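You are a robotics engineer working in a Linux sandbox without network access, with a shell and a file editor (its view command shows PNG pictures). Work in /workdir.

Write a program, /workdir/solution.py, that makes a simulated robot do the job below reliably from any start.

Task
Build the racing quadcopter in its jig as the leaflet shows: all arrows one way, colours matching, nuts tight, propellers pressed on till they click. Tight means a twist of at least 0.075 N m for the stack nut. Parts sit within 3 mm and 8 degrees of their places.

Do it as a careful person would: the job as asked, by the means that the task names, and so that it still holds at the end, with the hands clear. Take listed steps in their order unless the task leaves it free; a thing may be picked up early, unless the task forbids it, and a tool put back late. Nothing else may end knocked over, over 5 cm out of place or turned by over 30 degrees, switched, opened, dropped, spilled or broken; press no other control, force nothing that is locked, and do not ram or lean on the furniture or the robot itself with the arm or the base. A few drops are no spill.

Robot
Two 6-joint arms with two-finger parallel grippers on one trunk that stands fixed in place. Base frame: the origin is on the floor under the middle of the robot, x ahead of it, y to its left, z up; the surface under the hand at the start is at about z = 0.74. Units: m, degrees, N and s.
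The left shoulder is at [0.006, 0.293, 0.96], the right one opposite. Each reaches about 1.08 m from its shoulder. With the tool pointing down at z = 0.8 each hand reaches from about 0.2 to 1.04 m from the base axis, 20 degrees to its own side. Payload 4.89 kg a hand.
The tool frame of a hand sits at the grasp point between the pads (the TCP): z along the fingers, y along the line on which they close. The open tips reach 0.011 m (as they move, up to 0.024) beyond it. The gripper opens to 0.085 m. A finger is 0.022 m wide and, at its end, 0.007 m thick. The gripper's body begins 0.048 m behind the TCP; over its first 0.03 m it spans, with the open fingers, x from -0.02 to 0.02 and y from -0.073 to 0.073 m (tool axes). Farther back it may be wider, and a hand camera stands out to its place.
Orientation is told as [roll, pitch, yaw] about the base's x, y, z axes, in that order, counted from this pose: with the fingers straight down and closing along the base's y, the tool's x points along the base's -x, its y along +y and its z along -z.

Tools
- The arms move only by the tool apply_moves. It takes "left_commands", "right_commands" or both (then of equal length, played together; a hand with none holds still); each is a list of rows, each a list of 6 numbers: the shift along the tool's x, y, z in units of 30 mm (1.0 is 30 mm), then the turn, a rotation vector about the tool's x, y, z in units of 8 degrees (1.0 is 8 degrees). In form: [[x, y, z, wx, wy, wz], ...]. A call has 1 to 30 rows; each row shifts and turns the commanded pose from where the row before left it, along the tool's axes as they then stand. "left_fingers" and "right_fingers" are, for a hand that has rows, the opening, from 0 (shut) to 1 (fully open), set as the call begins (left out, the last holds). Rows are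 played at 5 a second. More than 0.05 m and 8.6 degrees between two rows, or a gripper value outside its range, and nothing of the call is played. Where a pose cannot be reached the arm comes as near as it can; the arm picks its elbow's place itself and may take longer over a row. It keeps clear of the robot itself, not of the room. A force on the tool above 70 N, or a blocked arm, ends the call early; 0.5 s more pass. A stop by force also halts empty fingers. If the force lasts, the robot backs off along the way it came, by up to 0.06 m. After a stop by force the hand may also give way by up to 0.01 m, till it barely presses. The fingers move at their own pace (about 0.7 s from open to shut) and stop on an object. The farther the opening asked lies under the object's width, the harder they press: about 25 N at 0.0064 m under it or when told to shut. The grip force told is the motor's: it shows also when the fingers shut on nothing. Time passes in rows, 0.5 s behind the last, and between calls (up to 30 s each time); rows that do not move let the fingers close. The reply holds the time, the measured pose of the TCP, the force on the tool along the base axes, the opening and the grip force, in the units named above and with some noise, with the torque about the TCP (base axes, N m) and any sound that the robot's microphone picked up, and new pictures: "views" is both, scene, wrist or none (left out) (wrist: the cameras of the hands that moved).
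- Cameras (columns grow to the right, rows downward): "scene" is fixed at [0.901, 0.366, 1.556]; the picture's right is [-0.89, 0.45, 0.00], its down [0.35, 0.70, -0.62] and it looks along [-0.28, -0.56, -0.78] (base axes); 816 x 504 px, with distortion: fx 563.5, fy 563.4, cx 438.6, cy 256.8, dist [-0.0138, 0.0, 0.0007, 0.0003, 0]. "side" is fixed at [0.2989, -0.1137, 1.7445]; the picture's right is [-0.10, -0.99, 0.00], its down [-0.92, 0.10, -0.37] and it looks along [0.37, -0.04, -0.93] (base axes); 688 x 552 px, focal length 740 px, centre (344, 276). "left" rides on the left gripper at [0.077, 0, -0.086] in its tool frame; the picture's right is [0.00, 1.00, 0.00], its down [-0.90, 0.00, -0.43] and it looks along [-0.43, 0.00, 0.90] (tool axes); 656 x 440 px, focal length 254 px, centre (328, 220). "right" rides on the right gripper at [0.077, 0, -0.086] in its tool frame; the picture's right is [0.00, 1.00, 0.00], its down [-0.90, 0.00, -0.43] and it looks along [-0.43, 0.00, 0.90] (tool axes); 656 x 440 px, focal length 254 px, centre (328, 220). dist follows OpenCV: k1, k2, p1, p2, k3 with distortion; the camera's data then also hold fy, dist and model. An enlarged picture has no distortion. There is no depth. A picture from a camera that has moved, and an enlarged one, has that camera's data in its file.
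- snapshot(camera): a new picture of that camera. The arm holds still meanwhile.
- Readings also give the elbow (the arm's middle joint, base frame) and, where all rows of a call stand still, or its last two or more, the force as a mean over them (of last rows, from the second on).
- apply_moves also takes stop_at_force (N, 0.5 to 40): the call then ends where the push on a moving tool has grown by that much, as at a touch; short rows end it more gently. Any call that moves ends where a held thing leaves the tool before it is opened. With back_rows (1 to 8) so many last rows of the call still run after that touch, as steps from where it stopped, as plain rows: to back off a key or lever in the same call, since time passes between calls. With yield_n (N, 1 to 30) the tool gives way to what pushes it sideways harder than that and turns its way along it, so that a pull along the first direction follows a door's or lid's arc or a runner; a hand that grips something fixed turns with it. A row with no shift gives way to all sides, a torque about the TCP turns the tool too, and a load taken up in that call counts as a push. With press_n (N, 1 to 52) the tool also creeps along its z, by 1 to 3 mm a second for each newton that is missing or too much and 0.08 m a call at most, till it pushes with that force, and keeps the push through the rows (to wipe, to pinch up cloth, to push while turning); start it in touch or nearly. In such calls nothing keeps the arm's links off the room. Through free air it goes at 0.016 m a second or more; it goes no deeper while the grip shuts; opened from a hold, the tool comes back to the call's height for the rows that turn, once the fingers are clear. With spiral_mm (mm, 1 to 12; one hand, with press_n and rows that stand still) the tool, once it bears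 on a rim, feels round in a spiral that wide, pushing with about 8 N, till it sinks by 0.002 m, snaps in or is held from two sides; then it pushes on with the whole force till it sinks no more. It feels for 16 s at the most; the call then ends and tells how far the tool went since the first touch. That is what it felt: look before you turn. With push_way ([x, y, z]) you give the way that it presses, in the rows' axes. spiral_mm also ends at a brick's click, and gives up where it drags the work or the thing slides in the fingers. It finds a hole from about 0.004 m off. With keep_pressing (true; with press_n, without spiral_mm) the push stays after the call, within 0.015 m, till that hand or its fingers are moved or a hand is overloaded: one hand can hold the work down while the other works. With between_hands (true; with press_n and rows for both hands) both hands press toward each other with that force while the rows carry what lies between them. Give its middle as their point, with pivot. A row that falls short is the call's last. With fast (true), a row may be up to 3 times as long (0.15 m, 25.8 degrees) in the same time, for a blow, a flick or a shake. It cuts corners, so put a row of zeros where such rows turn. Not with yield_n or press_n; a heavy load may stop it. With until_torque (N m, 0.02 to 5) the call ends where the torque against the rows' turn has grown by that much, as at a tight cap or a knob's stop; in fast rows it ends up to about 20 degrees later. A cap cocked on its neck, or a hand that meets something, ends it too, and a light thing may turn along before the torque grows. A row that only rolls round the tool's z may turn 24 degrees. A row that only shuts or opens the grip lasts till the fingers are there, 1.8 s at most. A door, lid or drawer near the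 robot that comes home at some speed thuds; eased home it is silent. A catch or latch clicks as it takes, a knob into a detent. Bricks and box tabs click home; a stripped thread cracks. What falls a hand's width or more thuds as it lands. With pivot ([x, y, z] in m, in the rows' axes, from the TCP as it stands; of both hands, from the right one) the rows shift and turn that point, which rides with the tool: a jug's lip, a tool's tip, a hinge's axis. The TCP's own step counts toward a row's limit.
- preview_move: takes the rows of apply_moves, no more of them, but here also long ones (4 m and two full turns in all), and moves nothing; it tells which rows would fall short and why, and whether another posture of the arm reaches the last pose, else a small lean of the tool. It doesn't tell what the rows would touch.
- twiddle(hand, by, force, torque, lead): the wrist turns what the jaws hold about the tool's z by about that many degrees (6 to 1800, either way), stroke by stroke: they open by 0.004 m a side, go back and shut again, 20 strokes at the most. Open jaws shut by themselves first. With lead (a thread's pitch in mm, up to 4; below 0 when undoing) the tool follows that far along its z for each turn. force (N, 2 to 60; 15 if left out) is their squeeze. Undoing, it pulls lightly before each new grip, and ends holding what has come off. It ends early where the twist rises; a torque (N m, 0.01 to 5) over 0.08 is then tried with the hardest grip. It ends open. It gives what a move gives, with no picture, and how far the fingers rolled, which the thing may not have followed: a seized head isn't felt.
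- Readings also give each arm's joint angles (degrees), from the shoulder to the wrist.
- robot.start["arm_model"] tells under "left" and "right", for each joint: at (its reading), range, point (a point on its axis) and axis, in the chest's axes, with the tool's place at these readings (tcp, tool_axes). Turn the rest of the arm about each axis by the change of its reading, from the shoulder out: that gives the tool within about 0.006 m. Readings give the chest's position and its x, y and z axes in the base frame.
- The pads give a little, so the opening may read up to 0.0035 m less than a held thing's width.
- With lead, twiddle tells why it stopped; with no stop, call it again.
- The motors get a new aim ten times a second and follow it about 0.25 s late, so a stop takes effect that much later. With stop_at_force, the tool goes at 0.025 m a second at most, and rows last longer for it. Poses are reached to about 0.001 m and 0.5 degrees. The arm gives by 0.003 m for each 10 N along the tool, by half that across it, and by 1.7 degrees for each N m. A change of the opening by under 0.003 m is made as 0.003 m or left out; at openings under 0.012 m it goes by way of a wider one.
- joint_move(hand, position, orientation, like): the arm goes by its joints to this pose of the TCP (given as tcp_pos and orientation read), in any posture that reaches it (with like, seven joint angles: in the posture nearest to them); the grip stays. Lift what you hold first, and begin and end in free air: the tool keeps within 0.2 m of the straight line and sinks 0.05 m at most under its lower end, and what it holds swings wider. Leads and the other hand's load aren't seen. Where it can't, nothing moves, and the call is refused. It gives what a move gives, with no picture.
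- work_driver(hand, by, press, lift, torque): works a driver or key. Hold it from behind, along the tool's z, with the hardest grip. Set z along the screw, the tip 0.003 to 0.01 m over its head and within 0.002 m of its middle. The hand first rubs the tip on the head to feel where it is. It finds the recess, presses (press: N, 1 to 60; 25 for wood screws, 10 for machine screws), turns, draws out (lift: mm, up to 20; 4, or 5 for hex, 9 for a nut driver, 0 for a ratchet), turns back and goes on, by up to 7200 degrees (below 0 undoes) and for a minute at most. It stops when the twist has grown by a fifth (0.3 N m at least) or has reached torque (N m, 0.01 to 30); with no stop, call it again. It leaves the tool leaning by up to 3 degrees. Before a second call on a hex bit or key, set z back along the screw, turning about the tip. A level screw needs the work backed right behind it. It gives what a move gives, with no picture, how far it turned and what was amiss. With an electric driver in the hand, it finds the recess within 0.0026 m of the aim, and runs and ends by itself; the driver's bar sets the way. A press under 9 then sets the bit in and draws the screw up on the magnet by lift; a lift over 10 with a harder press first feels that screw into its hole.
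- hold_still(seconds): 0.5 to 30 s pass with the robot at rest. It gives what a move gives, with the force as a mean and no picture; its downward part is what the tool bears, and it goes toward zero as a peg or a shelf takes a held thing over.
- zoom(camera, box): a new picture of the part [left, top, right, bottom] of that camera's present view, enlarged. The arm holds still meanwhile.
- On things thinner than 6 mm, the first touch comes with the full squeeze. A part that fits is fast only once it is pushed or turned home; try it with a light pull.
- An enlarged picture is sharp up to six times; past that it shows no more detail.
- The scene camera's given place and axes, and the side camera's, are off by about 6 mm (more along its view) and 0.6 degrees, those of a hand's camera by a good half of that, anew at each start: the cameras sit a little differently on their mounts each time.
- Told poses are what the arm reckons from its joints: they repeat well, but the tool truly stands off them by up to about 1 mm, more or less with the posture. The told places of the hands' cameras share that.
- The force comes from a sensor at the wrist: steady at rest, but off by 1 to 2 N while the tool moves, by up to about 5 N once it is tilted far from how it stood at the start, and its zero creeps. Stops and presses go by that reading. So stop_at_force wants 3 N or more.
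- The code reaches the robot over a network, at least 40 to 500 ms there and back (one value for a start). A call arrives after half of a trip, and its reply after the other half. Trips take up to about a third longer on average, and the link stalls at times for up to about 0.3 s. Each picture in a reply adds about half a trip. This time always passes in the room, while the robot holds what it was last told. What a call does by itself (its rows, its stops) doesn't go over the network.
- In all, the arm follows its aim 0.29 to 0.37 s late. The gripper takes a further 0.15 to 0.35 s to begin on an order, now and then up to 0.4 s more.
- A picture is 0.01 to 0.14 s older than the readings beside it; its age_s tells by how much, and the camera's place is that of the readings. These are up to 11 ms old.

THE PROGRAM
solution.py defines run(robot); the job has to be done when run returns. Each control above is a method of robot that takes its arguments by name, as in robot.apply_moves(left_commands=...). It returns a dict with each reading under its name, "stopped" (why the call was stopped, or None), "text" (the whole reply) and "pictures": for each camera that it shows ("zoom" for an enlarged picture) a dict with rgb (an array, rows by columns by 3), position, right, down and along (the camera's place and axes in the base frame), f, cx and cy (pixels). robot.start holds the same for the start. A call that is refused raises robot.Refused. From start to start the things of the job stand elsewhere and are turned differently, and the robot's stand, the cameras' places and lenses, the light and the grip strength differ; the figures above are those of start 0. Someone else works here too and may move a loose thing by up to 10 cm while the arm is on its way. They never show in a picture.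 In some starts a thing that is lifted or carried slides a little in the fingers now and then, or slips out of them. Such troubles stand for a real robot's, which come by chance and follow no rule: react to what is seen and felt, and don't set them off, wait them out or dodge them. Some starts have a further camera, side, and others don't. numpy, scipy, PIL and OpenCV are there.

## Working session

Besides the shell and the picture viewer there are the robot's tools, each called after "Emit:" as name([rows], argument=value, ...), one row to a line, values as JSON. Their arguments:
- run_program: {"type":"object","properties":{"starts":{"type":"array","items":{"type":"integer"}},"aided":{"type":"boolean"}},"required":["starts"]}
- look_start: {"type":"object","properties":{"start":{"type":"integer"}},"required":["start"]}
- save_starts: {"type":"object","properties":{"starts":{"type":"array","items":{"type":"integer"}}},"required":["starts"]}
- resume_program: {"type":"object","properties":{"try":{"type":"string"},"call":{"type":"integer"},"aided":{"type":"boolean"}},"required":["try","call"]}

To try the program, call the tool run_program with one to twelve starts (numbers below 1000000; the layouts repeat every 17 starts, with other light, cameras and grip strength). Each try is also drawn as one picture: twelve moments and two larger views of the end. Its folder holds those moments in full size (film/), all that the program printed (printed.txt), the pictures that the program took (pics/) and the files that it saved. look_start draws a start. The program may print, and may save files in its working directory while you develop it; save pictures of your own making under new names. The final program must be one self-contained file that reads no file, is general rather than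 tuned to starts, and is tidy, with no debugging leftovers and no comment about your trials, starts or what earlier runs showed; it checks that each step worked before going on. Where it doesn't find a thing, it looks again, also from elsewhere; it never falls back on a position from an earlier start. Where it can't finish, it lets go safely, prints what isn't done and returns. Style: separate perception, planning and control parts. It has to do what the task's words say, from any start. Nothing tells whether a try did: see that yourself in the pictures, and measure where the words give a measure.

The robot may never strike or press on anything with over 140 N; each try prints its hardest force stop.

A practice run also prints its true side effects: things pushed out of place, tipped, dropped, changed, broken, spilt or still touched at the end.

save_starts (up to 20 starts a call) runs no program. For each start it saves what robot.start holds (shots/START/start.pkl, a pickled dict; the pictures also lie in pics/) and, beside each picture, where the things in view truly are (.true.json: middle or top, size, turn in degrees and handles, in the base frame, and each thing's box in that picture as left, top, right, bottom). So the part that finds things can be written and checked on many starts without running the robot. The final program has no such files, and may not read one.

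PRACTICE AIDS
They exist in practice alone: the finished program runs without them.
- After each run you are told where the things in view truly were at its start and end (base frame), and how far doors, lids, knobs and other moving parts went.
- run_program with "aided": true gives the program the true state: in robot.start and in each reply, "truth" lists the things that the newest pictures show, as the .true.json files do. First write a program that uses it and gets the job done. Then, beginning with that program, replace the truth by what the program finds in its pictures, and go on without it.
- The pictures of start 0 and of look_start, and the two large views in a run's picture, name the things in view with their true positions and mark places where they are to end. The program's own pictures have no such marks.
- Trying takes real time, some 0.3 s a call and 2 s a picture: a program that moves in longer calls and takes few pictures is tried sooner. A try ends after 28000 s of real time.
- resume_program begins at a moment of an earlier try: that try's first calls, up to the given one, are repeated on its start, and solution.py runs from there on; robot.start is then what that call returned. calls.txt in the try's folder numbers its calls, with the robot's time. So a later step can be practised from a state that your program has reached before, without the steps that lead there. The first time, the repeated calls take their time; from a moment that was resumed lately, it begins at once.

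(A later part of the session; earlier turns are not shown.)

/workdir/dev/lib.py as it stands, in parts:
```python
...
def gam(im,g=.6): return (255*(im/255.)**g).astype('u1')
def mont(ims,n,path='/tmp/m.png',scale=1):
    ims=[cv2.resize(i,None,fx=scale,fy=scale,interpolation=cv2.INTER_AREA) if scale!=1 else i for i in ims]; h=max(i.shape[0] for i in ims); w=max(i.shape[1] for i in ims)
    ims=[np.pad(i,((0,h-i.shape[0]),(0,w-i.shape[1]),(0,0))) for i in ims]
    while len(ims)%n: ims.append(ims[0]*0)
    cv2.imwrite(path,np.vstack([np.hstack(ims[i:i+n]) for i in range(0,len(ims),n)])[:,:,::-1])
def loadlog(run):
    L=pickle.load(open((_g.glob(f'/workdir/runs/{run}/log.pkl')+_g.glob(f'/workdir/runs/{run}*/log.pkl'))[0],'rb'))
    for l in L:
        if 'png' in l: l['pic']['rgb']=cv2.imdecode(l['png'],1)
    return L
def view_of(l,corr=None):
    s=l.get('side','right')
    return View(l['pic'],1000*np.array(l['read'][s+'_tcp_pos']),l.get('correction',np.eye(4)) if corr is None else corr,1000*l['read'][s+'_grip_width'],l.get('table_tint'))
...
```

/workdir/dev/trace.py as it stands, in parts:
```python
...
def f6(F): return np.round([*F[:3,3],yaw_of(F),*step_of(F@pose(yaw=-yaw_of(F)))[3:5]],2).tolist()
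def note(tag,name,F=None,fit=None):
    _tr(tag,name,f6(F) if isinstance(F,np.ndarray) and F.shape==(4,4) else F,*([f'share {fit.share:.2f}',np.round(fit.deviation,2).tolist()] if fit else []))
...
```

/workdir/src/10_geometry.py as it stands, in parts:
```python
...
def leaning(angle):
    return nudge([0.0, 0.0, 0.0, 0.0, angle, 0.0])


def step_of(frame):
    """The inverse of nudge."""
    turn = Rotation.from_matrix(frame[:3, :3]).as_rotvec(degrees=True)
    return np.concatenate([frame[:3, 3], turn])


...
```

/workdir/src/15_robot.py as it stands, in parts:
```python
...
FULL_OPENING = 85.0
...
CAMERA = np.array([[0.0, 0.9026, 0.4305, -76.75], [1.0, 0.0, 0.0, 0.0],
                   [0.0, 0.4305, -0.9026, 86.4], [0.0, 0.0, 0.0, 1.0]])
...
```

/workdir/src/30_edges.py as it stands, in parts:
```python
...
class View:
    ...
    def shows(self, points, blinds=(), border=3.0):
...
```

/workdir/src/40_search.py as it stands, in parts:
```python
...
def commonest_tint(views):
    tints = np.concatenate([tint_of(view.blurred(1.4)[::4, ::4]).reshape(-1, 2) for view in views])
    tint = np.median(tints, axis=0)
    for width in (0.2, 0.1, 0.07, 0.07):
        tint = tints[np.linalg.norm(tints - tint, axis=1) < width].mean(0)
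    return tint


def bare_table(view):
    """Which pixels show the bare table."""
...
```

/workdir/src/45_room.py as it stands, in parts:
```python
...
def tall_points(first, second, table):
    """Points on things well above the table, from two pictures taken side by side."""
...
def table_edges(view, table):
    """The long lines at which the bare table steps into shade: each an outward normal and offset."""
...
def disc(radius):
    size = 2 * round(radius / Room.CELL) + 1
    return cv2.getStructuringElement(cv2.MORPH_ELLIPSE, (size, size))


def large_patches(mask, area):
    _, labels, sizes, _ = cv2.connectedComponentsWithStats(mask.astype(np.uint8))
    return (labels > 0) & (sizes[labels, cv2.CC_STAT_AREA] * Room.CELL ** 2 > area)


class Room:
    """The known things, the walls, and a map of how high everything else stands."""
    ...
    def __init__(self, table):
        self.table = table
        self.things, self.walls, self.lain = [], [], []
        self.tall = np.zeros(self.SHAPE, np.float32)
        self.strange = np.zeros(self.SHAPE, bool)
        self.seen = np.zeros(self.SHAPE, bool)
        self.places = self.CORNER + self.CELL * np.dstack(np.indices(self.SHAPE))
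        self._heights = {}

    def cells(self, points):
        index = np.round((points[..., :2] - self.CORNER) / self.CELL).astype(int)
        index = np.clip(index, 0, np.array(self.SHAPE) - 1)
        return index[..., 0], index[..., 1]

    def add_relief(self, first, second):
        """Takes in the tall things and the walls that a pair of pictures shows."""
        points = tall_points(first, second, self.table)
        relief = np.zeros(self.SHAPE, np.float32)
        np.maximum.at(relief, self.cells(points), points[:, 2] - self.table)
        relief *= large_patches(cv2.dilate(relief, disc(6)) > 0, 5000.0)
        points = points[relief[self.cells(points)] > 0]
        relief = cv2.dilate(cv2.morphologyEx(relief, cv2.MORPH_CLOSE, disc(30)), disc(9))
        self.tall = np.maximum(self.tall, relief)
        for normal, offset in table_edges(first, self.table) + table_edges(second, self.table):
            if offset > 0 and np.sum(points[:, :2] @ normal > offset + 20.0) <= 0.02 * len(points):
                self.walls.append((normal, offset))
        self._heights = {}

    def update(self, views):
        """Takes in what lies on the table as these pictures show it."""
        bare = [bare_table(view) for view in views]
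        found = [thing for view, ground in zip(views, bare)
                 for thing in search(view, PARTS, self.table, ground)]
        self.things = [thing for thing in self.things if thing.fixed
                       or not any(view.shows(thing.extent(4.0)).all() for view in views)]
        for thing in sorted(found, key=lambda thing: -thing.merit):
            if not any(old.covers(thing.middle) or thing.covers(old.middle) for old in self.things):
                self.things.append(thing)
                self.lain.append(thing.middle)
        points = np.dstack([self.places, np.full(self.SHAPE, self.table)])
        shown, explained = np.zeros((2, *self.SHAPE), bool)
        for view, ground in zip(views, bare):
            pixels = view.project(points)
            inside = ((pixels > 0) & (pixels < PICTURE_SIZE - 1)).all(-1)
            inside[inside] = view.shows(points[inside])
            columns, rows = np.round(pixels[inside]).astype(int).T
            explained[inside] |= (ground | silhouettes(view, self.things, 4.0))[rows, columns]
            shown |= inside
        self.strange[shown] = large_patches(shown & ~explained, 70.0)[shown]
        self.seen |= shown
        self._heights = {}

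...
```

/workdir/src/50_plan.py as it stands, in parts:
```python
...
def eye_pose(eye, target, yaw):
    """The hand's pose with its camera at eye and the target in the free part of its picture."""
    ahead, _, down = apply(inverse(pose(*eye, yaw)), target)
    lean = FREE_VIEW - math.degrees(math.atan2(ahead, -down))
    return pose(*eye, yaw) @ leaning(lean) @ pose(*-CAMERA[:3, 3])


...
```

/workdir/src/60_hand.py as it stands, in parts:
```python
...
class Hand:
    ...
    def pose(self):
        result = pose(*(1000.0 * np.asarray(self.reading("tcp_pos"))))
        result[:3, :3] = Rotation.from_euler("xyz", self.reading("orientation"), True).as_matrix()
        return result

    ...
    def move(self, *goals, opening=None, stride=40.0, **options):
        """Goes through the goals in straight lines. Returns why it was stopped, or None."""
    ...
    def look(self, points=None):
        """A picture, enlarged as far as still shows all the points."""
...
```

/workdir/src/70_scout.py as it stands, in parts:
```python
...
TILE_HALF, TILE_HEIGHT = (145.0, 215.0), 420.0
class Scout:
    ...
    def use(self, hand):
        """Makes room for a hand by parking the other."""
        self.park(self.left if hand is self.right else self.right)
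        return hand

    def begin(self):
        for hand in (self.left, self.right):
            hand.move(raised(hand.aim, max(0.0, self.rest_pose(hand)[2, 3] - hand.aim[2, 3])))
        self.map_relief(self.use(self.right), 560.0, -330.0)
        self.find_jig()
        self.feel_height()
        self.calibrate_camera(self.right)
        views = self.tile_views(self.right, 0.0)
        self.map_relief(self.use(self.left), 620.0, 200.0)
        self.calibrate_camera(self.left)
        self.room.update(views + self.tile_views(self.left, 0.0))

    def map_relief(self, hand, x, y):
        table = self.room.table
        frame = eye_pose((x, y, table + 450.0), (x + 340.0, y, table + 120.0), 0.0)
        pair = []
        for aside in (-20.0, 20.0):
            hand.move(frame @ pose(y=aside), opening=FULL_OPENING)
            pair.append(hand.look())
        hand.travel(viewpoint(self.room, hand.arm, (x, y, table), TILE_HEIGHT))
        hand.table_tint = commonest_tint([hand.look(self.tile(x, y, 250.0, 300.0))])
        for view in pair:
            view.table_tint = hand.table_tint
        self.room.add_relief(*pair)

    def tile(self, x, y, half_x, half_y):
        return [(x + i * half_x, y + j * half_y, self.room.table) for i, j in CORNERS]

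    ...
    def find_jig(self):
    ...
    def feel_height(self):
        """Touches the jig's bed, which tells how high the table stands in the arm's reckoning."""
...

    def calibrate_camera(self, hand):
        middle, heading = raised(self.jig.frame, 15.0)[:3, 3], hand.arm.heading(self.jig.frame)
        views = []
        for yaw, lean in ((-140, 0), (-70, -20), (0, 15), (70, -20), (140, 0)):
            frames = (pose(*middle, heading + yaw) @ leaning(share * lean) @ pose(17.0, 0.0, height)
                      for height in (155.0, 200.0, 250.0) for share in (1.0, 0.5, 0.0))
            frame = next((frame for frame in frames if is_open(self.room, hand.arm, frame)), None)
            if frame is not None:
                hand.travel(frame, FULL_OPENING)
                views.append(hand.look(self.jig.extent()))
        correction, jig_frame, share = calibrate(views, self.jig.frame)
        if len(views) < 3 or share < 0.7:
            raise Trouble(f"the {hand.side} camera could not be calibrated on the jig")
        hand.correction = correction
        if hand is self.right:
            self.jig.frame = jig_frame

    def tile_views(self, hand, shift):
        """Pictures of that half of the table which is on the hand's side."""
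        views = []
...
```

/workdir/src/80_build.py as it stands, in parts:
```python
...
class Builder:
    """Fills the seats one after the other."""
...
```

```bash
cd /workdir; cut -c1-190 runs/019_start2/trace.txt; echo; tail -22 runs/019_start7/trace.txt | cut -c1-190
```

```text
  #1 t=1.6 apply l 1  p=[553.6, 86.2, 1100.2] o=[-0.1, -0.1, 0.1] F=[0.3, 0.1, -0.3] w=85.3 g=0.2
  #2 t=2.7 apply r 2  p=[579.0, -448.8, 1099.9] o=[0.0, 0.0, -0.1] F=[-0.4, -0.7, -0.2] w=85.3 g=0.1
  #3 t=6.0 apply l 13 {'left_fingers': 1.0} p=[399.8, 420.2, 1099.2] o=[-0.2, -0.2, 0.1] F=[0.1, 0.0, 0.0] w=85.3 g=0.1
  #4 t=7.8 apply r 5 {'right_fingers': 1.0} p=[673.4, -349.3, 1167.1] o=[0.1, -36.6, 0.0] F=[-0.3, 0.8, 0.1] w=85.3 g=0.0
  #5 pic0 right f=253.8
  #6 t=8.8 apply r 1 {'right_fingers': 1.0} p=[673.4, -310.8, 1166.9] o=[0.0, -36.7, 0.0] F=[-0.7, 0.9, -1.0] w=85.3 g=0.1
  #7 pic1 right f=253.8
  #8 t=10.8 apply r 6  p=[622.2, -330.2, 1063.1] o=[-0.2, 8.6, 0.1] F=[-0.3, -0.9, 1.3] w=85.3 g=0.1
  #9 pic2 right f=360.2
  #10 t=13.1 apply r 6 {'right_fingers': 1.0} p=[712.5, -199.2, 1091.9] o=[0.1, 8.8, 0.1] F=[0.4, -0.2, 0.1] w=85.3 g=0.0
  #11 pic3 right f=401.1
  #12 t=16.3 apply r 10 {'right_fingers': 0.0} p=[656.9, -180.2, 810.7] o=[0.1, 0.3, 0.0] F=[0.0, 0.2, -0.1] w=0.0 g=33.7
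  #13 t=18.7 apply r 12 {'stop_at_force': 4.0} p=[656.7, -180.2, 785.6] o=[0.1, 0.2, 0.0] F=[0.0, 0.0, 1.4] w=0.0 g=33.0 stopped in row 9 (right hand): the force on the tool changed by as mu
  #14 t=22.8 apply r 17 {'right_fingers': 1.0} p=[645.2, -193.3, 909.4] o=[0.3, 0.0, -130.3] F=[-0.2, -0.2, -0.3] w=85.3 g=0.0
  #15 pic4 right f=403.5
  #16 t=26.1 apply r 12 {'right_fingers': 1.0} p=[638.4, -148.1, 905.5] o=[-0.1, -20.0, -60.0] F=[-0.2, 0.0, -0.7] w=85.3 g=0.0
  #17 pic5 right f=436.6
  #18 t=29.6 apply r 13 {'right_fingers': 1.0} p=[712.3, -171.3, 899.6] o=[0.0, 15.0, 9.8] F=[-0.1, -0.3, 0.2] w=85.3 g=0.2
  #19 pic6 right f=409.3
  #20 t=33.0 apply r 13 {'right_fingers': 1.0} p=[650.0, -216.5, 906.2] o=[-0.2, -19.9, 79.7] F=[0.1, 0.6, 0.9] w=85.3 g=0.0
  #21 pic7 right f=540.6
  #22 t=36.2 apply r 12 {'right_fingers': 1.0} p=[642.2, -171.8, 909.7] o=[-0.3, -0.1, 150.0] F=[-0.6, 0.0, 0.2] w=85.3 g=0.0
  #23 pic8 right f=422.2
  #24 t=41.2 apply r 20 {'right_fingers': 1.0} p=[471.8, -592.8, 1053.7] o=[1.2, 8.3, 8.7] F=[-0.1, -0.9, 0.0] w=85.3 g=0.0 the right forearm leant on something, up to 32 N stops so far: 1 s
  #25 t=43.3 apply r 7 {'right_fingers': 1.0} p=[399.4, -420.2, 1099.1] o=[-0.2, 0.1, 0.3] F=[-0.7, -0.1, 0.2] w=85.3 g=0.0 the right forearm leant on something, up to 8 N stops so far: 1
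real 26

  #28 t=47.2 apply r 7 {'right_fingers': 1.0} p=[839.4, -583.0, 1070.6] o=[0.2, 5.1, 0.0] F=[-0.3, -0.5, -0.4] w=85.3 g=0.0
  #29 pic11 right f=549.4
  #30 t=50.0 apply r 5 {'right_fingers': 1.0} p=[925.2, -492.2, 1103.5] o=[0.1, -12.3, -0.2] F=[-0.4, 0.3, 0.3] w=85.3 g=0.0
  #31 pic12 right f=548.5
  #32 t=52.5 apply r 8 {'right_fingers': 1.0} p=[903.8, -280.9, 1108.2] o=[0.1, -14.8, 0.2] F=[-0.2, 0.5, 0.1] w=85.3 g=0.0
  #33 pic13 right f=555.0
  #34 t=54.8 apply r 3 {'right_fingers': 1.0} p=[840.8, -294.9, 1070.4] o=[0.0, 5.2, 0.0] F=[0.0, -0.3, 0.1] w=85.3 g=0.0
  #35 pic14 right f=549.0
  #36 t=56.9 apply r 6 {'right_fingers': 1.0} p=[661.7, -299.4, 1062.4] o=[0.1, 8.7, 0.0] F=[-0.6, -1.0, -0.5] w=85.3 g=0.1
  #37 pic15 right f=554.3
  #38 t=59.1 apply r 7 {'right_fingers': 1.0} p=[462.8, -299.0, 1062.3] o=[0.0, 8.7, 0.0] F=[0.1, -0.4, -0.4] w=85.3 g=0.1
  #39 pic16 right f=553.7
  #40 t=61.0 apply r 5 {'right_fingers': 1.0} p=[399.7, -419.6, 1100.4] o=[0.0, 0.4, 0.0] F=[-0.2, -0.1, -0.5] w=85.3 g=0.0
  #41 t=64.0 apply l 11 {'left_fingers': 1.0} p=[733.2, 180.2, 1166.5] o=[0.3, -36.6, 0.0] F=[-0.2, 1.7, 0.4] w=85.3 g=0.0
  #42 pic17 left f=253.8
  #43 t=65.1 apply l 1 {'left_fingers': 1.0} p=[733.5, 220.4, 1166.6] o=[-0.1, -37.1, 0.2] F=[0.0, 0.7, -0.1] w=85.3 g=0.1
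  #44 pic18 left f=253.8
  #45 t=67.1 apply l 6  p=[681.4, 200.1, 1063.3] o=[0.2, 8.8, 0.1] F=[0.5, -0.2, -0.1] w=85.3 g=0.1
  #46 pic19 left f=361.8
  #47 t=71.5 apply l 16 {'left_fingers': 1.0} p=[724.7, -195.9, 906.4] o=[-0.2, -20.0, -106.5] F=[-0.9, -0.1, -0.2] w=85.3 g=0.1
  #48 pic20 left f=526.1
real 46
```

View /workdir/runs/019_start2/film.png

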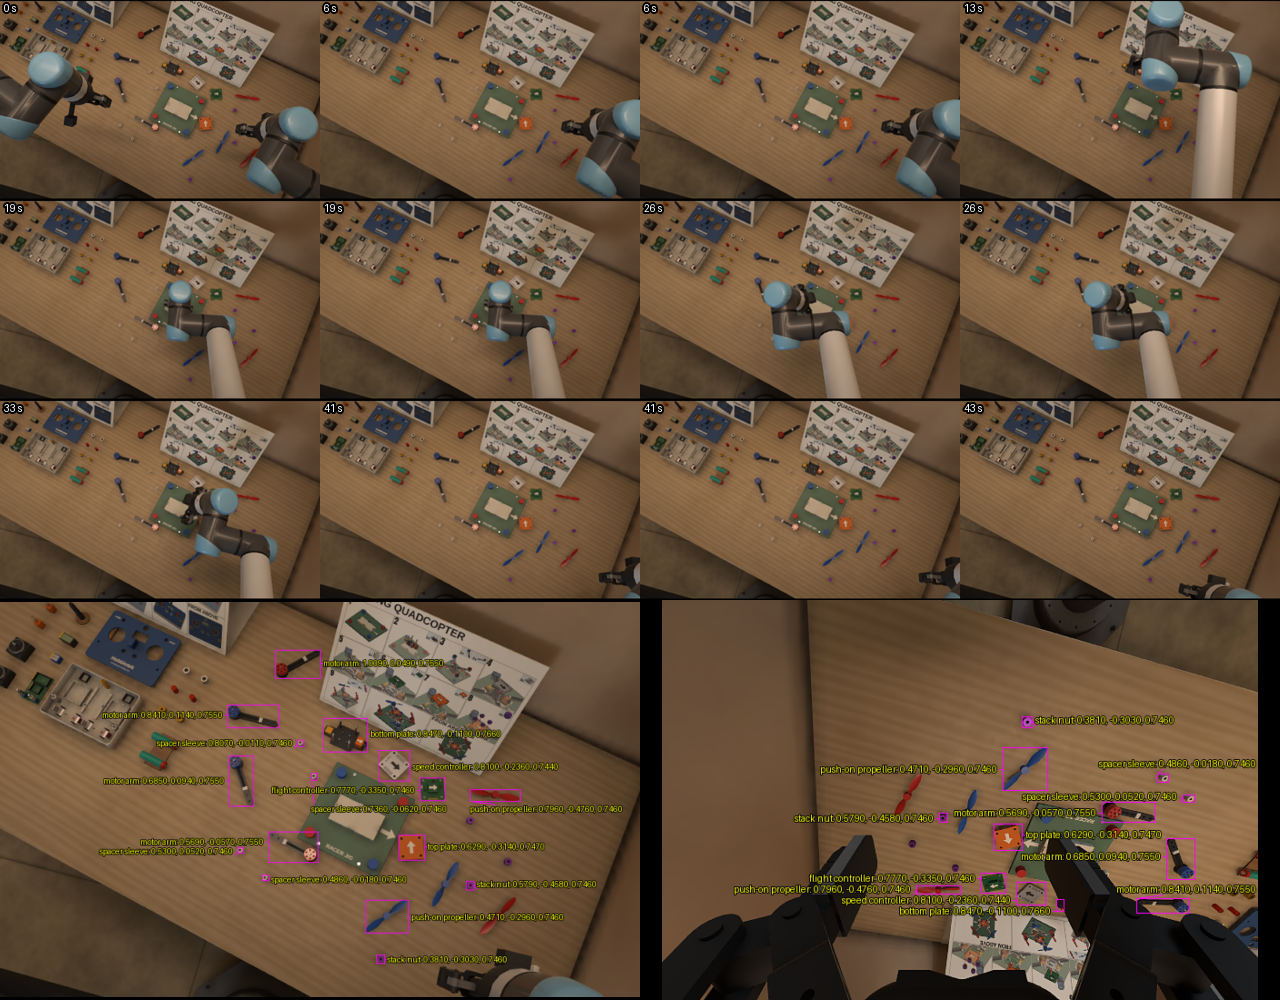

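```bash
cd /workdir && cat > /tmp/t1.py <<'E'
exec(open('/workdir/dev/lib.py').read())
ims=[]
for n in (2,3,7,11):
    L=loadlog(f'019_start{n}'); V=[view_of(l) for l in L]
    t=L[3]['table_tint']
    for v in V: v.table_tint=t
    room=Room(740.); room.add_relief(V[0],V[1])
    print(n,t,[(round(math.degrees(math.atan2(a[1],a[0]))),round(o)) for a,o in room.walls])
    print('  edges',sorted({(round(math.degrees(math.atan2(a[1],a[0]))),round(o,-1)) for v in V[:2] for a,o in table_edges(v,740.)}))
    im=gam(V[0].rgb); b=bare_table(V[0]); o=im.copy(); o[~b]=o[~b]//2+np.uint8([100,0,0]); ims+=[im,o]
mont(ims,4,scale=.6)
E
python3 /tmp/t1.py
```

```text
2 [ 0.27 -0.38] [(-13, 1088), (-13, 1088), (-12, 1081), (-13, 1087), (-12, 1080), (-14, 1081), (-13, 1087), (-13, 1088), (-14, 1082), (-12, 1080), (-13, 1089), (-14, 1082), (-17, 1105)]
  edges [(-17, 1110.0), (-14, 1080.0), (-13, 1090.0), (-12, 1080.0)]
3 [ 0.23 -0.31] [(-13, 1107), (-13, 1108), (-13, 1110), (-12, 1100), (-12, 1101), (-13, 1109), (-12, 1102), (-13, 1109), (-12, 1099), (-14, 1101), (-17, 1123), (-14, 1101), (-13, 1109), (-12, 1100)]
  edges [(-17, 1120.0), (-14, 1100.0), (-13, 1110.0), (-12, 1100.0), (-8, 890.0), (-7, 890.0), (-7, 910.0)]
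7 [ 0.28 -0.35] [(-13, 1161), (-13, 1163), (-12, 1155), (-12, 1157), (-12, 1160), (-12, 1154), (-13, 1161), (-12, 1160), (-13, 1163), (-12, 1155), (-12, 1152)]
  edges [(-13, 950.0), (-13, 1160.0), (-12, 950.0), (-12, 1150.0), (-12, 1160.0)]
11 [ 0.25 -0.33] [(-13, 1175), (-12, 1167), (-13, 1178), (-12, 1167), (-15, 1166), (-14, 1185), (-15, 1166), (-13, 1179), (-13, 1179), (-11, 1164), (-14, 1173), (-13, 1180), (-14, 1173), (-11, 1163), (-13, 1159), (-13, 1158)]
  edges [(-15, 1170.0), (-14, 1170.0), (-14, 1190.0), (-13, 1160.0), (-13, 1180.0), (-12, 1170.0), (-11, 1160.0)]
```

View /tmp/m.png

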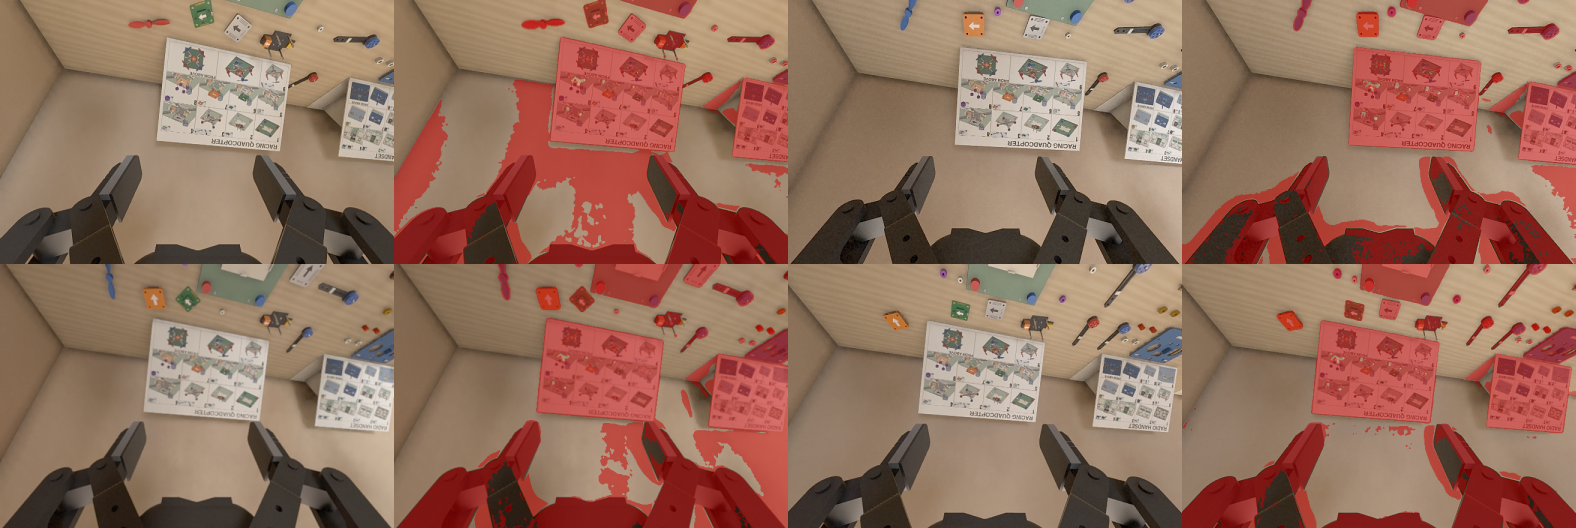

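```bash
cd /workdir && python3 - <<'E'
def sub(f,a,b,n=1):
    s=open(f).read(); assert s.count(a)>=1,(f,a); open(f,'w').write(s.replace(a,b,n))
sub('src/45_room.py','''    def add_relief(self, first, second):
        """Takes in the tall things and the walls that a pair of pictures shows."""''','''    def add_relief(self, first, second, overview):
        """Takes in the tall things that a pair of pictures shows, and the walls in these and a third."""''')
sub('src/45_room.py','''        for normal, offset in table_edges(first, self.table) + table_edges(second, self.table):
''','''        for normal, offset in [edge for view in (first, second, overview)
                               for edge in table_edges(view, self.table)]:
''')
sub('src/70_scout.py','''        hand.table_tint = commonest_tint([hand.look(self.tile(x, y, 250.0, 300.0))])
        for view in pair:
            view.table_tint = hand.table_tint
        self.room.add_relief(*pair)
''','''        hand.table_tint = commonest_tint([hand.look(self.tile(x, y, 250.0, 300.0))])
        for view in pair:
            view.table_tint = hand.table_tint
        self.room.add_relief(*pair, hand.look())
        note("WALLS", hand.side, sorted({(round(math.degrees(math.atan2(a[1], a[0]))), round(o)) for a, o in self.room.walls}))
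''')
sub('src/70_scout.py','''            frames = (pose(*middle, heading + yaw) @ leaning(share * lean) @ pose(17.0, 0.0, height)
                      for height in (155.0, 200.0, 250.0) for share in (1.0, 0.5, 0.0))
''','''            frames = (pose(*middle, heading) @ leaning(-back) @ pose(yaw=yaw) @ leaning(share * lean)
                      @ pose(17.0, 0.0, height)
                      for back in (0, 12, 24, 36) for height in (155.0, 200.0) for share in (1.0, 0.4))
''')
sub('src/70_scout.py','''        if len(views) < 3 or share''','''        note("CALIB", hand.side, f"{len(views)} {share:.2f} {np.round(step_of(correction), 2).tolist()} {f6(jig_frame)}")
        if len(views) < 3 or share''')
E
cat > dev/x_survey.py <<'E'
def _build(self):
    self.scout.begin()
    for t in self.room.things: note("THING",t.kind.name,f"{f6(t.frame)[:4]} {t.merit:.2f}")
    _pk.dump(dict(things=[(t.kind.name,t.frame,t.merit,t.tint,t.fixed) for t in self.room.things],tall=self.room.tall,strange=self.room.strange,seen=self.room.seen,walls=self.room.walls,lain=self.room.lain,table=self.room.table),open('room.pkl','wb'))
Builder.build=_build
E
python3 dev/build.py dev/trace.py dev/x_survey.py
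```

```text
built 1739 lines
```

Emit:
run_program(starts=[2,7,13,14,15,16])

```text
start 2: the program ran to its end; ended at 101 s after 74 calls; force stops 0; side effects: none; picture: runs/020_start2/film.png
truly, at the start (base frame, m): bottom plate middle [0.847, -0.11, 0.766], turned -101.0 degrees; motor arm middle [0.569, -0.057, 0.755], turned -103.0 degrees; spacer sleeve middle [0.807, -0.011, 0.746], turned -11.0 degrees; motor arm middle [0.685, 0.094, 0.755], turned 35.0 degrees; spacer sleeve middle [0.53, 0.052, 0.746], turned -74.0 degrees; motor arm middle [1.009, 0.049, 0.755], turned 136.0 degrees; spacer sleeve middle [0.486, -0.018, 0.746], turned -140.0 degrees; motor arm middle [0.841, 0.114, 0.755], turned 89.0 degrees; spacer sleeve middle [0.736, -0.062, 0.746], turned 164.0 degrees; speed controller middle [0.81, -0.236, 0.744], turned -122.0 degrees; flight controller middle [0.777, -0.335, 0.746], turned -75.0 degrees; top plate middle [0.629, -0.314, 0.747], turned 17.0 degrees; push-on propeller middle [0.796, -0.476, 0.746], turned -176.0 degrees; stack nut middle [0.381, -0.303, 0.746], turned 122.0 degrees; push-on propeller middle [0.471, -0.296, 0.746], turned -130.0 degrees; stack nut middle [0.579, -0.458, 0.746], turned 176.0 degrees
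truly, at the end (base frame, m): bottom plate middle [0.847, -0.11, 0.766], turned -101.0 degrees; motor arm middle [0.569, -0.057, 0.755], turned -103.0 degrees; spacer sleeve middle [0.807, -0.011, 0.746], turned -11.0 degrees; motor arm middle [0.685, 0.094, 0.755], turned 35.0 degrees; spacer sleeve middle [0.53, 0.052, 0.746], turned -74.0 degrees; motor arm middle [1.009, 0.049, 0.755], turned 136.0 degrees; spacer sleeve middle [0.486, -0.018, 0.746], turned -140.0 degrees; motor arm middle [0.841, 0.114, 0.755], turned 89.0 degrees; spacer sleeve middle [0.736, -0.062, 0.746], turned 164.0 degrees; speed controller middle [0.81, -0.236, 0.744], turned -122.0 degrees; flight controller middle [0.777, -0.335, 0.746], turned -75.0 degrees; top plate middle [0.629, -0.314, 0.747], turned 17.0 degrees; push-on propeller middle [0.796, -0.476, 0.746], turned -176.0 degrees; stack nut middle [0.381, -0.303, 0.746], turned 122.0 degrees; push-on propeller middle [0.471, -0.296, 0.746], turned -130.0 degrees; stack nut middle [0.579, -0.458, 0.746], turned 176.0 degrees

start 7: the program ran to its end; ended at 103 s after 74 calls; force stops 0; side effects: none; picture: runs/020_start7/film.png
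truly, at the start (base frame, m): bottom plate middle [0.878, -0.094, 0.766], turned -99.0 degrees; motor arm middle [0.6, 0.07, 0.755], turned 83.0 degrees; spacer sleeve middle [0.489, -0.202, 0.746], turned -167.0 degrees; motor arm middle [0.792, 0.035, 0.755], turned 75.0 degrees; spacer sleeve middle [0.548, -0.173, 0.746], turned -29.0 degrees; motor arm middle [0.701, 0.159, 0.755], turned -7.0 degrees; spacer sleeve middle [0.51, -0.093, 0.746], turned 59.0 degrees; motor arm middle [0.966, 0.027, 0.755], turned 173.0 degrees; spacer sleeve middle [0.846, -0.272, 0.746], turned -8.0 degrees; speed controller middle [0.746, -0.078, 0.744], turned 164.0 degrees; flight controller middle [0.815, -0.375, 0.746], turned -138.0 degrees; top plate middle [0.806, -0.467, 0.747], turned -179.0 degrees; push-on propeller middle [0.545, -0.634, 0.746], turned 37.0 degrees; stack nut middle [0.722, -0.377, 0.746], turned 146.0 degrees; push-on propeller middle [0.528, -0.415, 0.746], turned 72.0 degrees; stack nut middle [0.622, -0.125, 0.746], turned 48.0 degrees
truly, at the end (base frame, m): bottom plate middle [0.878, -0.094, 0.766], turned -99.0 degrees; motor arm middle [0.6, 0.07, 0.755], turned 83.0 degrees; spacer sleeve middle [0.489, -0.202, 0.746], turned -167.0 degrees; motor arm middle [0.792, 0.035, 0.755], turned 75.0 degrees; spacer sleeve middle [0.548, -0.173, 0.746], turned -29.0 degrees; motor arm middle [0.701, 0.159, 0.755], turned -7.0 degrees; spacer sleeve middle [0.51, -0.093, 0.746], turned 59.0 degrees; motor arm middle [0.966, 0.027, 0.755], turned 173.0 degrees; spacer sleeve middle [0.846, -0.272, 0.746], turned -8.0 degrees; speed controller middle [0.746, -0.078, 0.744], turned 164.0 degrees; flight controller middle [0.815, -0.375,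 0.746], turned -138.0 degrees; top plate middle [0.806, -0.467, 0.747], turned -179.0 degrees; push-on propeller middle [0.545, -0.634, 0.746], turned 37.0 degrees; stack nut middle [0.722, -0.377, 0.746], turned 146.0 degrees; push-on propeller middle [0.528, -0.415, 0.746], turned 72.0 degrees; stack nut middle [0.622, -0.125, 0.746], turned 48.0 degrees

start 13: the program ran to its end; ended at 109 s after 74 calls; force stops 0; side effects: none; picture: runs/020_start13/film.png
truly, at the start (base frame, m): bottom plate middle [0.849, -0.108, 0.766], turned -98.0 degrees; motor arm middle [0.702, 0.132, 0.755], turned 73.0 degrees; spacer sleeve middle [0.615, 0.2, 0.746], turned 47.0 degrees; motor arm middle [0.476, -0.078, 0.755], turned -53.0 degrees; spacer sleeve middle [0.696, -0.036, 0.746], turned -107.0 degrees; motor arm middle [0.833, 0.07, 0.755], turned 101.0 degrees; spacer sleeve middle [0.619, 0.031, 0.746], turned 35.0 degrees; motor arm middle [0.482, 0.072, 0.755], turned -32.0 degrees; spacer sleeve middle [0.773, -0.036, 0.746], turned -154.0 degrees; speed controller middle [0.825, -0.222, 0.744], turned -89.0 degrees; flight controller middle [0.771, -0.387, 0.746], turned -80.0 degrees; top plate middle [0.377, -0.35, 0.747], turned -40.0 degrees; push-on propeller middle [0.455, -0.241, 0.746], turned 176.0 degrees; stack nut middle [0.777, -0.497, 0.746], turned 72.0 degrees; push-on propeller middle [0.584, -0.332, 0.746], turned 90.0 degrees; stack nut middle [0.489, -0.402, 0.746], turned 7.0 degrees
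truly, at the end (base frame, m): bottom plate middle [0.849, -0.108, 0.766], turned -98.0 degrees; motor arm middle [0.702, 0.132, 0.755], turned 73.0 degrees; spacer sleeve middle [0.615, 0.2, 0.746], turned 47.0 degrees; motor arm middle [0.476, -0.078, 0.755], turned -53.0 degrees; spacer sleeve middle [0.696, -0.036, 0.746], turned -107.0 degrees; motor arm middle [0.833, 0.07, 0.755], turned 101.0 degrees; spacer sleeve middle [0.619, 0.031, 0.746], turned 35.0 degrees; motor arm middle [0.482, 0.072, 0.755], turned -32.0 degrees; spacer sleeve middle [0.773, -0.036, 0.746], turned -154.0 degrees; speed controller middle [0.825, -0.222, 0.744], turned -89.0 degrees; flight controller middle [0.771, -0.387, 0.746], turned -80.0 degrees; top plate middle [0.377, -0.35, 0.747], turned -40.0 degrees; push-on propeller middle [0.455, -0.241, 0.746], turned 176.0 degrees; stack nut middle [0.777, -0.497, 0.746], turned 72.0 degrees; push-on propeller middle [0.584, -0.332, 0.746], turned 90.0 degrees; stack nut middle [0.489, -0.402, 0.746], turned 7.0 degrees

start 14: the program ran to its end; ended at 121 s after 74 calls; force stops 0; side effects: none; picture: runs/020_start14/film.png
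truly, at the start (base frame, m): bottom plate middle [0.836, -0.092, 0.766], turned -100.0 degrees; motor arm middle [0.577, 0.167, 0.755], turned 8.0 degrees; spacer sleeve middle [0.895, 0.045, 0.746], turned -40.0 degrees; motor arm middle [0.687, 0.056, 0.755], turned 64.0 degrees; spacer sleeve middle [0.547, -0.137, 0.746], turned -14.0 degrees; motor arm middle [0.714, -0.045, 0.755], turned -5.0 degrees; spacer sleeve middle [0.847, 0.012, 0.746], turned 102.0 degrees; motor arm middle [0.816, 0.097, 0.755], turned 119.0 degrees; spacer sleeve middle [0.612, -0.315, 0.746], turned -146.0 degrees; speed controller middle [0.792, -0.222, 0.744], turned 87.0 degrees; flight controller middle [0.773, -0.328, 0.746], turned -112.0 degrees; top plate middle [0.77, -0.427, 0.747], turned -108.0 degrees; push-on propeller middle [0.439, -0.238, 0.746], turned 79.0 degrees; stack nut middle [0.516, -0.083, 0.746], turned -100.0 degrees; push-on propeller middle [0.604, -0.358, 0.746], turned -100.0 degrees; stack nut middle [0.698, -0.546, 0.746], turned -118.0 degrees
truly, at the end (base frame, m): bottom plate middle [0.836, -0.092, 0.766], turned -100.0 degrees; motor arm middle [0.577, 0.167, 0.755], turned 8.0 degrees; spacer sleeve middle [0.895, 0.045, 0.746], turned -40.0 degrees; motor arm middle [0.687, 0.056, 0.755], turned 64.0 degrees; spacer sleeve middle [0.547, -0.137, 0.746], turned -14.0 degrees; motor arm middle [0.714, -0.045, 0.755], turned -5.0 degrees; spacer sleeve middle [0.847, 0.012, 0.746], turned 102.0 degrees; motor arm middle [0.816, 0.097, 0.755], turned 119.0 degrees; spacer sleeve middle [0.612, -0.315, 0.746], turned -146.0 degrees; speed controller middle [0.792, -0.222, 0.744], turned 87.0 degrees; flight controller middle [0.773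, -0.328, 0.746], turned -112.0 degrees; top plate middle [0.77, -0.427, 0.747], turned -108.0 degrees; push-on propeller middle [0.439, -0.238, 0.746], turned 79.0 degrees; stack nut middle [0.516, -0.083, 0.746], turned -100.0 degrees; push-on propeller middle [0.604, -0.358, 0.746], turned -100.0 degrees; stack nut middle [0.698, -0.546, 0.746], turned -118.0 degrees

start 15: the program ran to its end; ended at 118 s after 74 calls; force stops 0; side effects: none; picture: runs/020_start15/film.png
truly, at the start (base frame, m): bottom plate middle [0.859, -0.057, 0.766], turned -117.0 degrees; motor arm middle [0.755, -0.03, 0.755], turned 86.0 degrees; spacer sleeve middle [0.521, -0.126, 0.746], turned 28.0 degrees; motor arm middle [0.693, 0.072, 0.755], turned -85.0 degrees; spacer sleeve middle [0.471, -0.143, 0.746], turned 174.0 degrees; motor arm middle [0.877, 0.082, 0.755], turned 163.0 degrees; spacer sleeve middle [0.639, 0.084, 0.746], turned 139.0 degrees; motor arm middle [0.474, 0.089, 0.755], turned 116.0 degrees; spacer sleeve middle [0.456, -0.09, 0.746], turned -3.0 degrees; speed controller middle [0.772, -0.477, 0.744], turned 126.0 degrees; flight controller middle [0.804, -0.326, 0.746], turned -106.0 degrees; top plate middle [0.612, -0.39, 0.747], turned 90.0 degrees; push-on propeller middle [0.696, -0.377, 0.746], turned -172.0 degrees; stack nut middle [0.426, -0.232, 0.746], turned -109.0 degrees; push-on propeller middle [0.463, -0.523, 0.746], turned -17.0 degrees; stack nut middle [0.785, -0.146, 0.746], turned -147.0 degrees
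truly, at the end (base frame, m): bottom plate middle [0.859, -0.057, 0.766], turned -117.0 degrees; motor arm middle [0.755, -0.03, 0.755], turned 86.0 degrees; spacer sleeve middle [0.521, -0.126, 0.746], turned 28.0 degrees; motor arm middle [0.693, 0.072, 0.755], turned -85.0 degrees; spacer sleeve middle [0.471, -0.143, 0.746], turned 174.0 degrees; motor arm middle [0.877, 0.082, 0.755], turned 163.0 degrees; spacer sleeve middle [0.639, 0.084, 0.746], turned 139.0 degrees; motor arm middle [0.474, 0.089, 0.755], turned 116.0 degrees; spacer sleeve middle [0.456, -0.09, 0.746], turned -3.0 degrees; speed controller middle [0.772, -0.477, 0.744], turned 126.0 degrees; flight controller middle [0.804, -0.326, 0.746], turned -106.0 degrees; top plate middle [0.612, -0.39, 0.747], turned 90.0 degrees; push-on propeller middle [0.696, -0.377, 0.746], turned -172.0 degrees; stack nut middle [0.426, -0.232, 0.746], turned -109.0 degrees; push-on propeller middle [0.463, -0.523, 0.746], turned -17.0 degrees; stack nut middle [0.785, -0.146, 0.746], turned -147.0 degrees

start 16: the program ran to its end; ended at 119 s after 74 calls; force stops 0; side effects: none; picture: runs/020_start16/film.png
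truly, at the start (base frame, m): bottom plate middle [0.6, -0.007, 0.766], turned 1.0 degrees; motor arm middle [0.632, 0.199, 0.755], turned -170.0 degrees; spacer sleeve middle [0.509, 0.011, 0.746], turned 56.0 degrees; motor arm middle [0.652, 0.096, 0.755], turned -56.0 degrees; spacer sleeve middle [0.514, -0.135, 0.746], turned 132.0 degrees; motor arm middle [0.968, 0.114, 0.755], turned 29.0 degrees; spacer sleeve middle [0.788, -0.166, 0.746], turned 175.0 degrees; motor arm middle [0.774, 0.172, 0.755], turned 105.0 degrees; spacer sleeve middle [0.826, 0.137, 0.746], turned 8.0 degrees; speed controller middle [0.856, -0.517, 0.744], turned 115.0 degrees; flight controller middle [0.79, -0.295, 0.746], turned -101.0 degrees; top plate middle [0.695, -0.489, 0.747], turned -81.0 degrees; push-on propeller middle [0.588, -0.499, 0.746], turned 134.0 degrees; stack nut middle [0.746, -0.405, 0.746], turned 69.0 degrees; push-on propeller middle [0.409, -0.291, 0.746], turned 38.0 degrees; stack nut middle [0.656, -0.347, 0.746], turned 176.0 degrees
truly, at the end (base frame, m): bottom plate middle [0.6, -0.007, 0.766], turned 1.0 degrees; motor arm middle [0.632, 0.199, 0.755], turned -170.0 degrees; spacer sleeve middle [0.509, 0.011, 0.746], turned 56.0 degrees; motor arm middle [0.652, 0.096, 0.755], turned -56.0 degrees; spacer sleeve middle [0.514, -0.135, 0.746], turned 132.0 degrees; motor arm middle [0.968, 0.114, 0.755], turned 29.0 degrees; spacer sleeve middle [0.788, -0.166, 0.746], turned 175.0 degrees; motor arm middle [0.774, 0.172, 0.755], turned 105.0 degrees; spacer sleeve middle [0.826, 0.137, 0.746], turned 8.0 degrees; speed controller middle [0.856, -0.517, 0.744], turned 115.0 degrees; flight controller middle [0.79, -0.295, 0.746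], turned -101.0 degrees; top plate middle [0.695, -0.489, 0.747], turned -81.0 degrees; push-on propeller middle [0.588, -0.499, 0.746], turned 134.0 degrees; stack nut middle [0.746, -0.405, 0.746], turned 69.0 degrees; push-on propeller middle [0.409, -0.291, 0.746], turned 38.0 degrees; stack nut middle [0.656, -0.347, 0.746], turned 176.0 degrees
```

```bash
cd /workdir && for n in 2 7 13 14 15 16; do echo "== $n"; grep -h CALIB runs/020_start$n/trace.txt; grep -h WALLS runs/020_start$n/trace.txt | tail -1 | python3 -c "
import sys,re
w=eval(sys.stdin.read().split(' ',2)[2]); import collections
d=collections.defaultdict(list)
for a,o in w: d[round((a+13)/30)].append((a,o))
print({k:(len(v),min(v,key=lambda x:x[1]),max(v,key=lambda x:x[1])) for k,v in d.items()})"; grep THING runs/020_start$n/trace.txt | awk '{n=""; for(i=2;i<=NF-5;i++) n=n substr($i,1,3); a[n]=a[n]" "$NF} END{for(k in a) printf "%s:%s; ",k,a[k]; print ""}'; grep -c leant runs/020_start$n/trace.txt; done
```

```text
== 2
CALIB right 5 0.98 [-0.66, 1.53, 6.59, -0.53, 0.01, 0.09] [664.14, -181.47, 739.47, -102.79, 0.0, 0.0]
CALIB left 5 0.96 [-2.14, -0.96, 6.97, -0.42, 0.15, -0.07] [664.88, -181.69, 739.47, -102.63, 0.0, 0.0]
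{-3: (2, (-102, 599), (-102, 601)), 0: (19, (-13, 1070), (-12, 1101))}
botpla: 0.88; blupro: 0.94 0.89; blumotarm: 0.89 0.88; redmotarm: 0.92 0.79; specon: 0.94; flicon: 0.93; spasle: 0.98 0.96 0.95 0.95 0.75 0.67; redpro: 0.99 0.98; jig: 1.00; stanut: 0.99 0.91 0.91 0.86; toppla: 0.93; 
0
== 7
CALIB right 5 0.97 [0.78, -1.65, -4.33, -0.24, -0.19, -0.1] [714.63, -231.05, 740.17, -102.64, 0.0, 0.0]
CALIB left 5 0.98 [4.81, -1.17, 0.06, 0.15, 0.03, -0.02] [714.24, -231.26, 740.17, -102.85, 0.0, 0.0]
{-3: (3, (-103, 622), (-102, 625)), 0: (8, (-11, 1149), (-13, 1163))}
botpla: 0.86; blupro: 0.97 0.90; blumotarm: 0.84 0.82; redmotarm: 0.99 0.97; specon: 0.96; flicon: 0.89; redpro: 0.94 0.89; spasle: 1.00 0.96 0.94 0.94 0.73 0.65; jig: 0.98; stanut: 0.92 0.92 0.91 0.70; toppla: 0.86; 
0
== 13
CALIB right 5 0.99 [-1.82, -2.02, -0.33, -0.29, 0.22, 0.07] [664.0, -181.52, 739.37, -102.8, 0.0, 0.0]
CALIB left 5 0.95 [-1.89, -3.12, 3.48, -0.26, -0.41, 0.16] [664.27, -181.01, 739.37, -103.03, 0.0, 0.0]
{-3: (4, (-103, 591), (-103, 594)), 0: (18, (-13, 1081), (-13, 1102))}
botpla: 0.90; blupro: 0.93 0.89; blumotarm: 0.92 0.91; redmotarm: 1.00 0.99; specon: 0.96; flicon: 0.90; redpro: 0.97 0.94; spasle: 0.99 0.97 0.97 0.96 0.71 0.70; jig: 0.98; stanut: 0.96 0.95 0.86 0.83; toppla: 0.93; 
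0
== 14
CALIB right 5 0.98 [2.66, -3.35, -4.27, 0.18, -0.19, -0.21] [664.19, -180.98, 740.97, -102.61, 0.0, 0.0]
CALIB left 5 0.98 [-3.44, 0.25, 2.18, 0.34, 0.41, 0.21] [664.52, -181.33, 740.97, -102.89, 0.0, 0.0]
{-3: (3, (-103, 583), (-103, 585)), 0: (16, (-13, 1093), (-13, 1113))}
botpla: 0.88; blupro: 0.91 0.91; blumotarm: 0.91 0.86; redmotarm: 0.99 0.98; specon: 0.93; flicon: 0.94; redpro: 0.97 0.96; spasle: 0.98 0.97 0.96 0.95 0.75 0.65; jig: 0.99; stanut: 0.98 0.97 0.95 0.95; toppla: 0.90; 
0
== 15
CALIB right 5 0.98 [-2.17, -0.37, -3.82, -0.06, 0.35, -0.01] [663.84, -181.99, 740.47, -102.36, 0.0, 0.0]
CALIB left 5 0.98 [-1.58, 3.29, -5.08, -0.15, 0.01, 0.14] [664.85, -181.86, 740.47, -102.4, 0.0, 0.0]
{-3: (2, (-103, 590), (-103, 591)), 0: (16, (-13, 1071), (-11, 1106))}
blupro: 0.92 0.91; botpla: 0.94; blumotarm: 0.88 0.87; redmotarm: 0.99 0.99; specon: 0.95; flicon: 0.93; spasle: 0.97 0.95 0.95 0.91 0.70 0.69; redpro: 0.98 0.96; jig: 0.98; stanut: 0.97 0.96 0.91 0.90; toppla: 0.94; 
0
== 16
CALIB right 5 0.99 [-2.45, 0.42, -0.08, 0.07, 0.14, -0.11] [664.58, -182.16, 740.37, -102.72, 0.0, 0.0]
CALIB left 5 0.96 [-1.13, 1.58, -6.04, -0.01, -0.25, -0.23] [664.49, -181.26, 740.37, -102.54, 0.0, 0.0]
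{-3: (2, (-103, 584), (-103, 585)), 0: (21, (-12, 1077), (-17, 1120))}
botpla: 0.91; blupro: 0.95 0.90; blumotarm: 0.88 0.82; redmotarm: 0.98 0.81; specon: 0.97; flicon: 0.94; redpro: 0.97 0.95; spasle: 0.98 0.97 0.96 0.95 0.68 0.67; jig: 0.99; stanut: 0.97 0.96 0.96 0.95; toppla: 0.90; 
0
```

```bash
cd /workdir && python3 - <<'E'
def sub(f,a,b,n=1):
    s=open(f).read(); assert s.count(a)>=1,(f,a); open(f,'w').write(s.replace(a,b,n))
s=open('src/45_room.py').read()
a=s.index('    def add_relief'); b=s.index('    def update')
s=s[:a]+'''    def set_relief(self, side, views):
        """Takes in the walls that a hand's pictures show, and the tall things in the first two."""
        points = tall_points(*views[:2], self.table)
        relief = np.zeros(self.SHAPE, np.float32)
        np.maximum.at(relief, self.cells(points), points[:, 2] - self.table)
        relief *= large_patches(cv2.dilate(relief, disc(6)) > 0, 5000.0)
        points = points[relief[self.cells(points)] > 0]
        relief = cv2.dilate(cv2.morphologyEx(relief, cv2.MORPH_CLOSE, disc(30)), disc(9))
        edges = [edge for view in views for edge in table_edges(view, self.table)]
        walls = [(normal, offset) for normal, offset in edges if offset > 0
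                 and np.sum(points[:, :2] @ normal > offset + 20.0) <= 0.02 * len(points)]
        self._reliefs[side] = relief, walls
        self.tall = np.max([relief for relief, _ in self._reliefs.values()], axis=0)
        self.walls = [wall for _, walls in self._reliefs.values() for wall in walls]
        self._heights = {}

'''+s[b:]
s=s.replace("        self._heights = {}\n\n    def cells","        self._reliefs, self._heights = {}, {}\n\n    def cells")
open('src/45_room.py','w').write(s)
s=open('src/70_scout.py').read()
a=s.index('        self.map_relief(self.use(self.right)'); b=s.index('    def tile(self')
s=s[:a]+'''        wide = self.map_relief(self.use(self.right), 560.0, -330.0)
        self.find_jig()
        self.feel_height()
        self.calibrate_camera(self.right, wide)
        views = self.tile_views(self.right, 0.0)
        self.calibrate_camera(self.left, self.map_relief(self.use(self.left), 620.0, 200.0))
        self.room.update(views + self.tile_views(self.left, 0.0))

    def map_relief(self, hand, x, y):
        """Looks for tall things and walls round a point. Returns the wide pictures that it took."""
        table = self.room.table
        frame = eye_pose((x, y, table + 450.0), (x + 340.0, y, table + 120.0), 0.0)
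        views = []
        for aside in (-20.0, 20.0):
            hand.move(frame @ pose(y=aside), opening=FULL_OPENING)
            views.append(hand.look())
        hand.move(eye_pose((x, y, table + TILE_HEIGHT), (x, y, table), 0.0))
        views.append(hand.look())
        hand.table_tint = commonest_tint([hand.look(self.tile(x, y, 250.0, 300.0))])
        for view in views:
            view.table_tint = hand.table_tint
        self.room.set_relief(hand.side, views)
        return views

'''+s[b:]
s=s.replace('''    def calibrate_camera(self, hand):
''','''    def calibrate_camera(self, hand, wide):
        """Finds where the hand's camera truly sits, and maps its wide pictures anew with that."""
''').replace('''        hand.correction = correction
''','''        hand.correction = correction
        for view in wide:
            view.frame = view.hand @ CAMERA @ correction
        self.room.set_relief(hand.side, wide)
        note("WALLS", hand.side, sorted({(round(math.degrees(math.atan2(a[1], a[0]))), round(o)) for a, o in self.room.walls}))
''')
open('src/70_scout.py','w').write(s)
E
python3 dev/build.py dev/trace.py
```

```text
built 1739 lines
```

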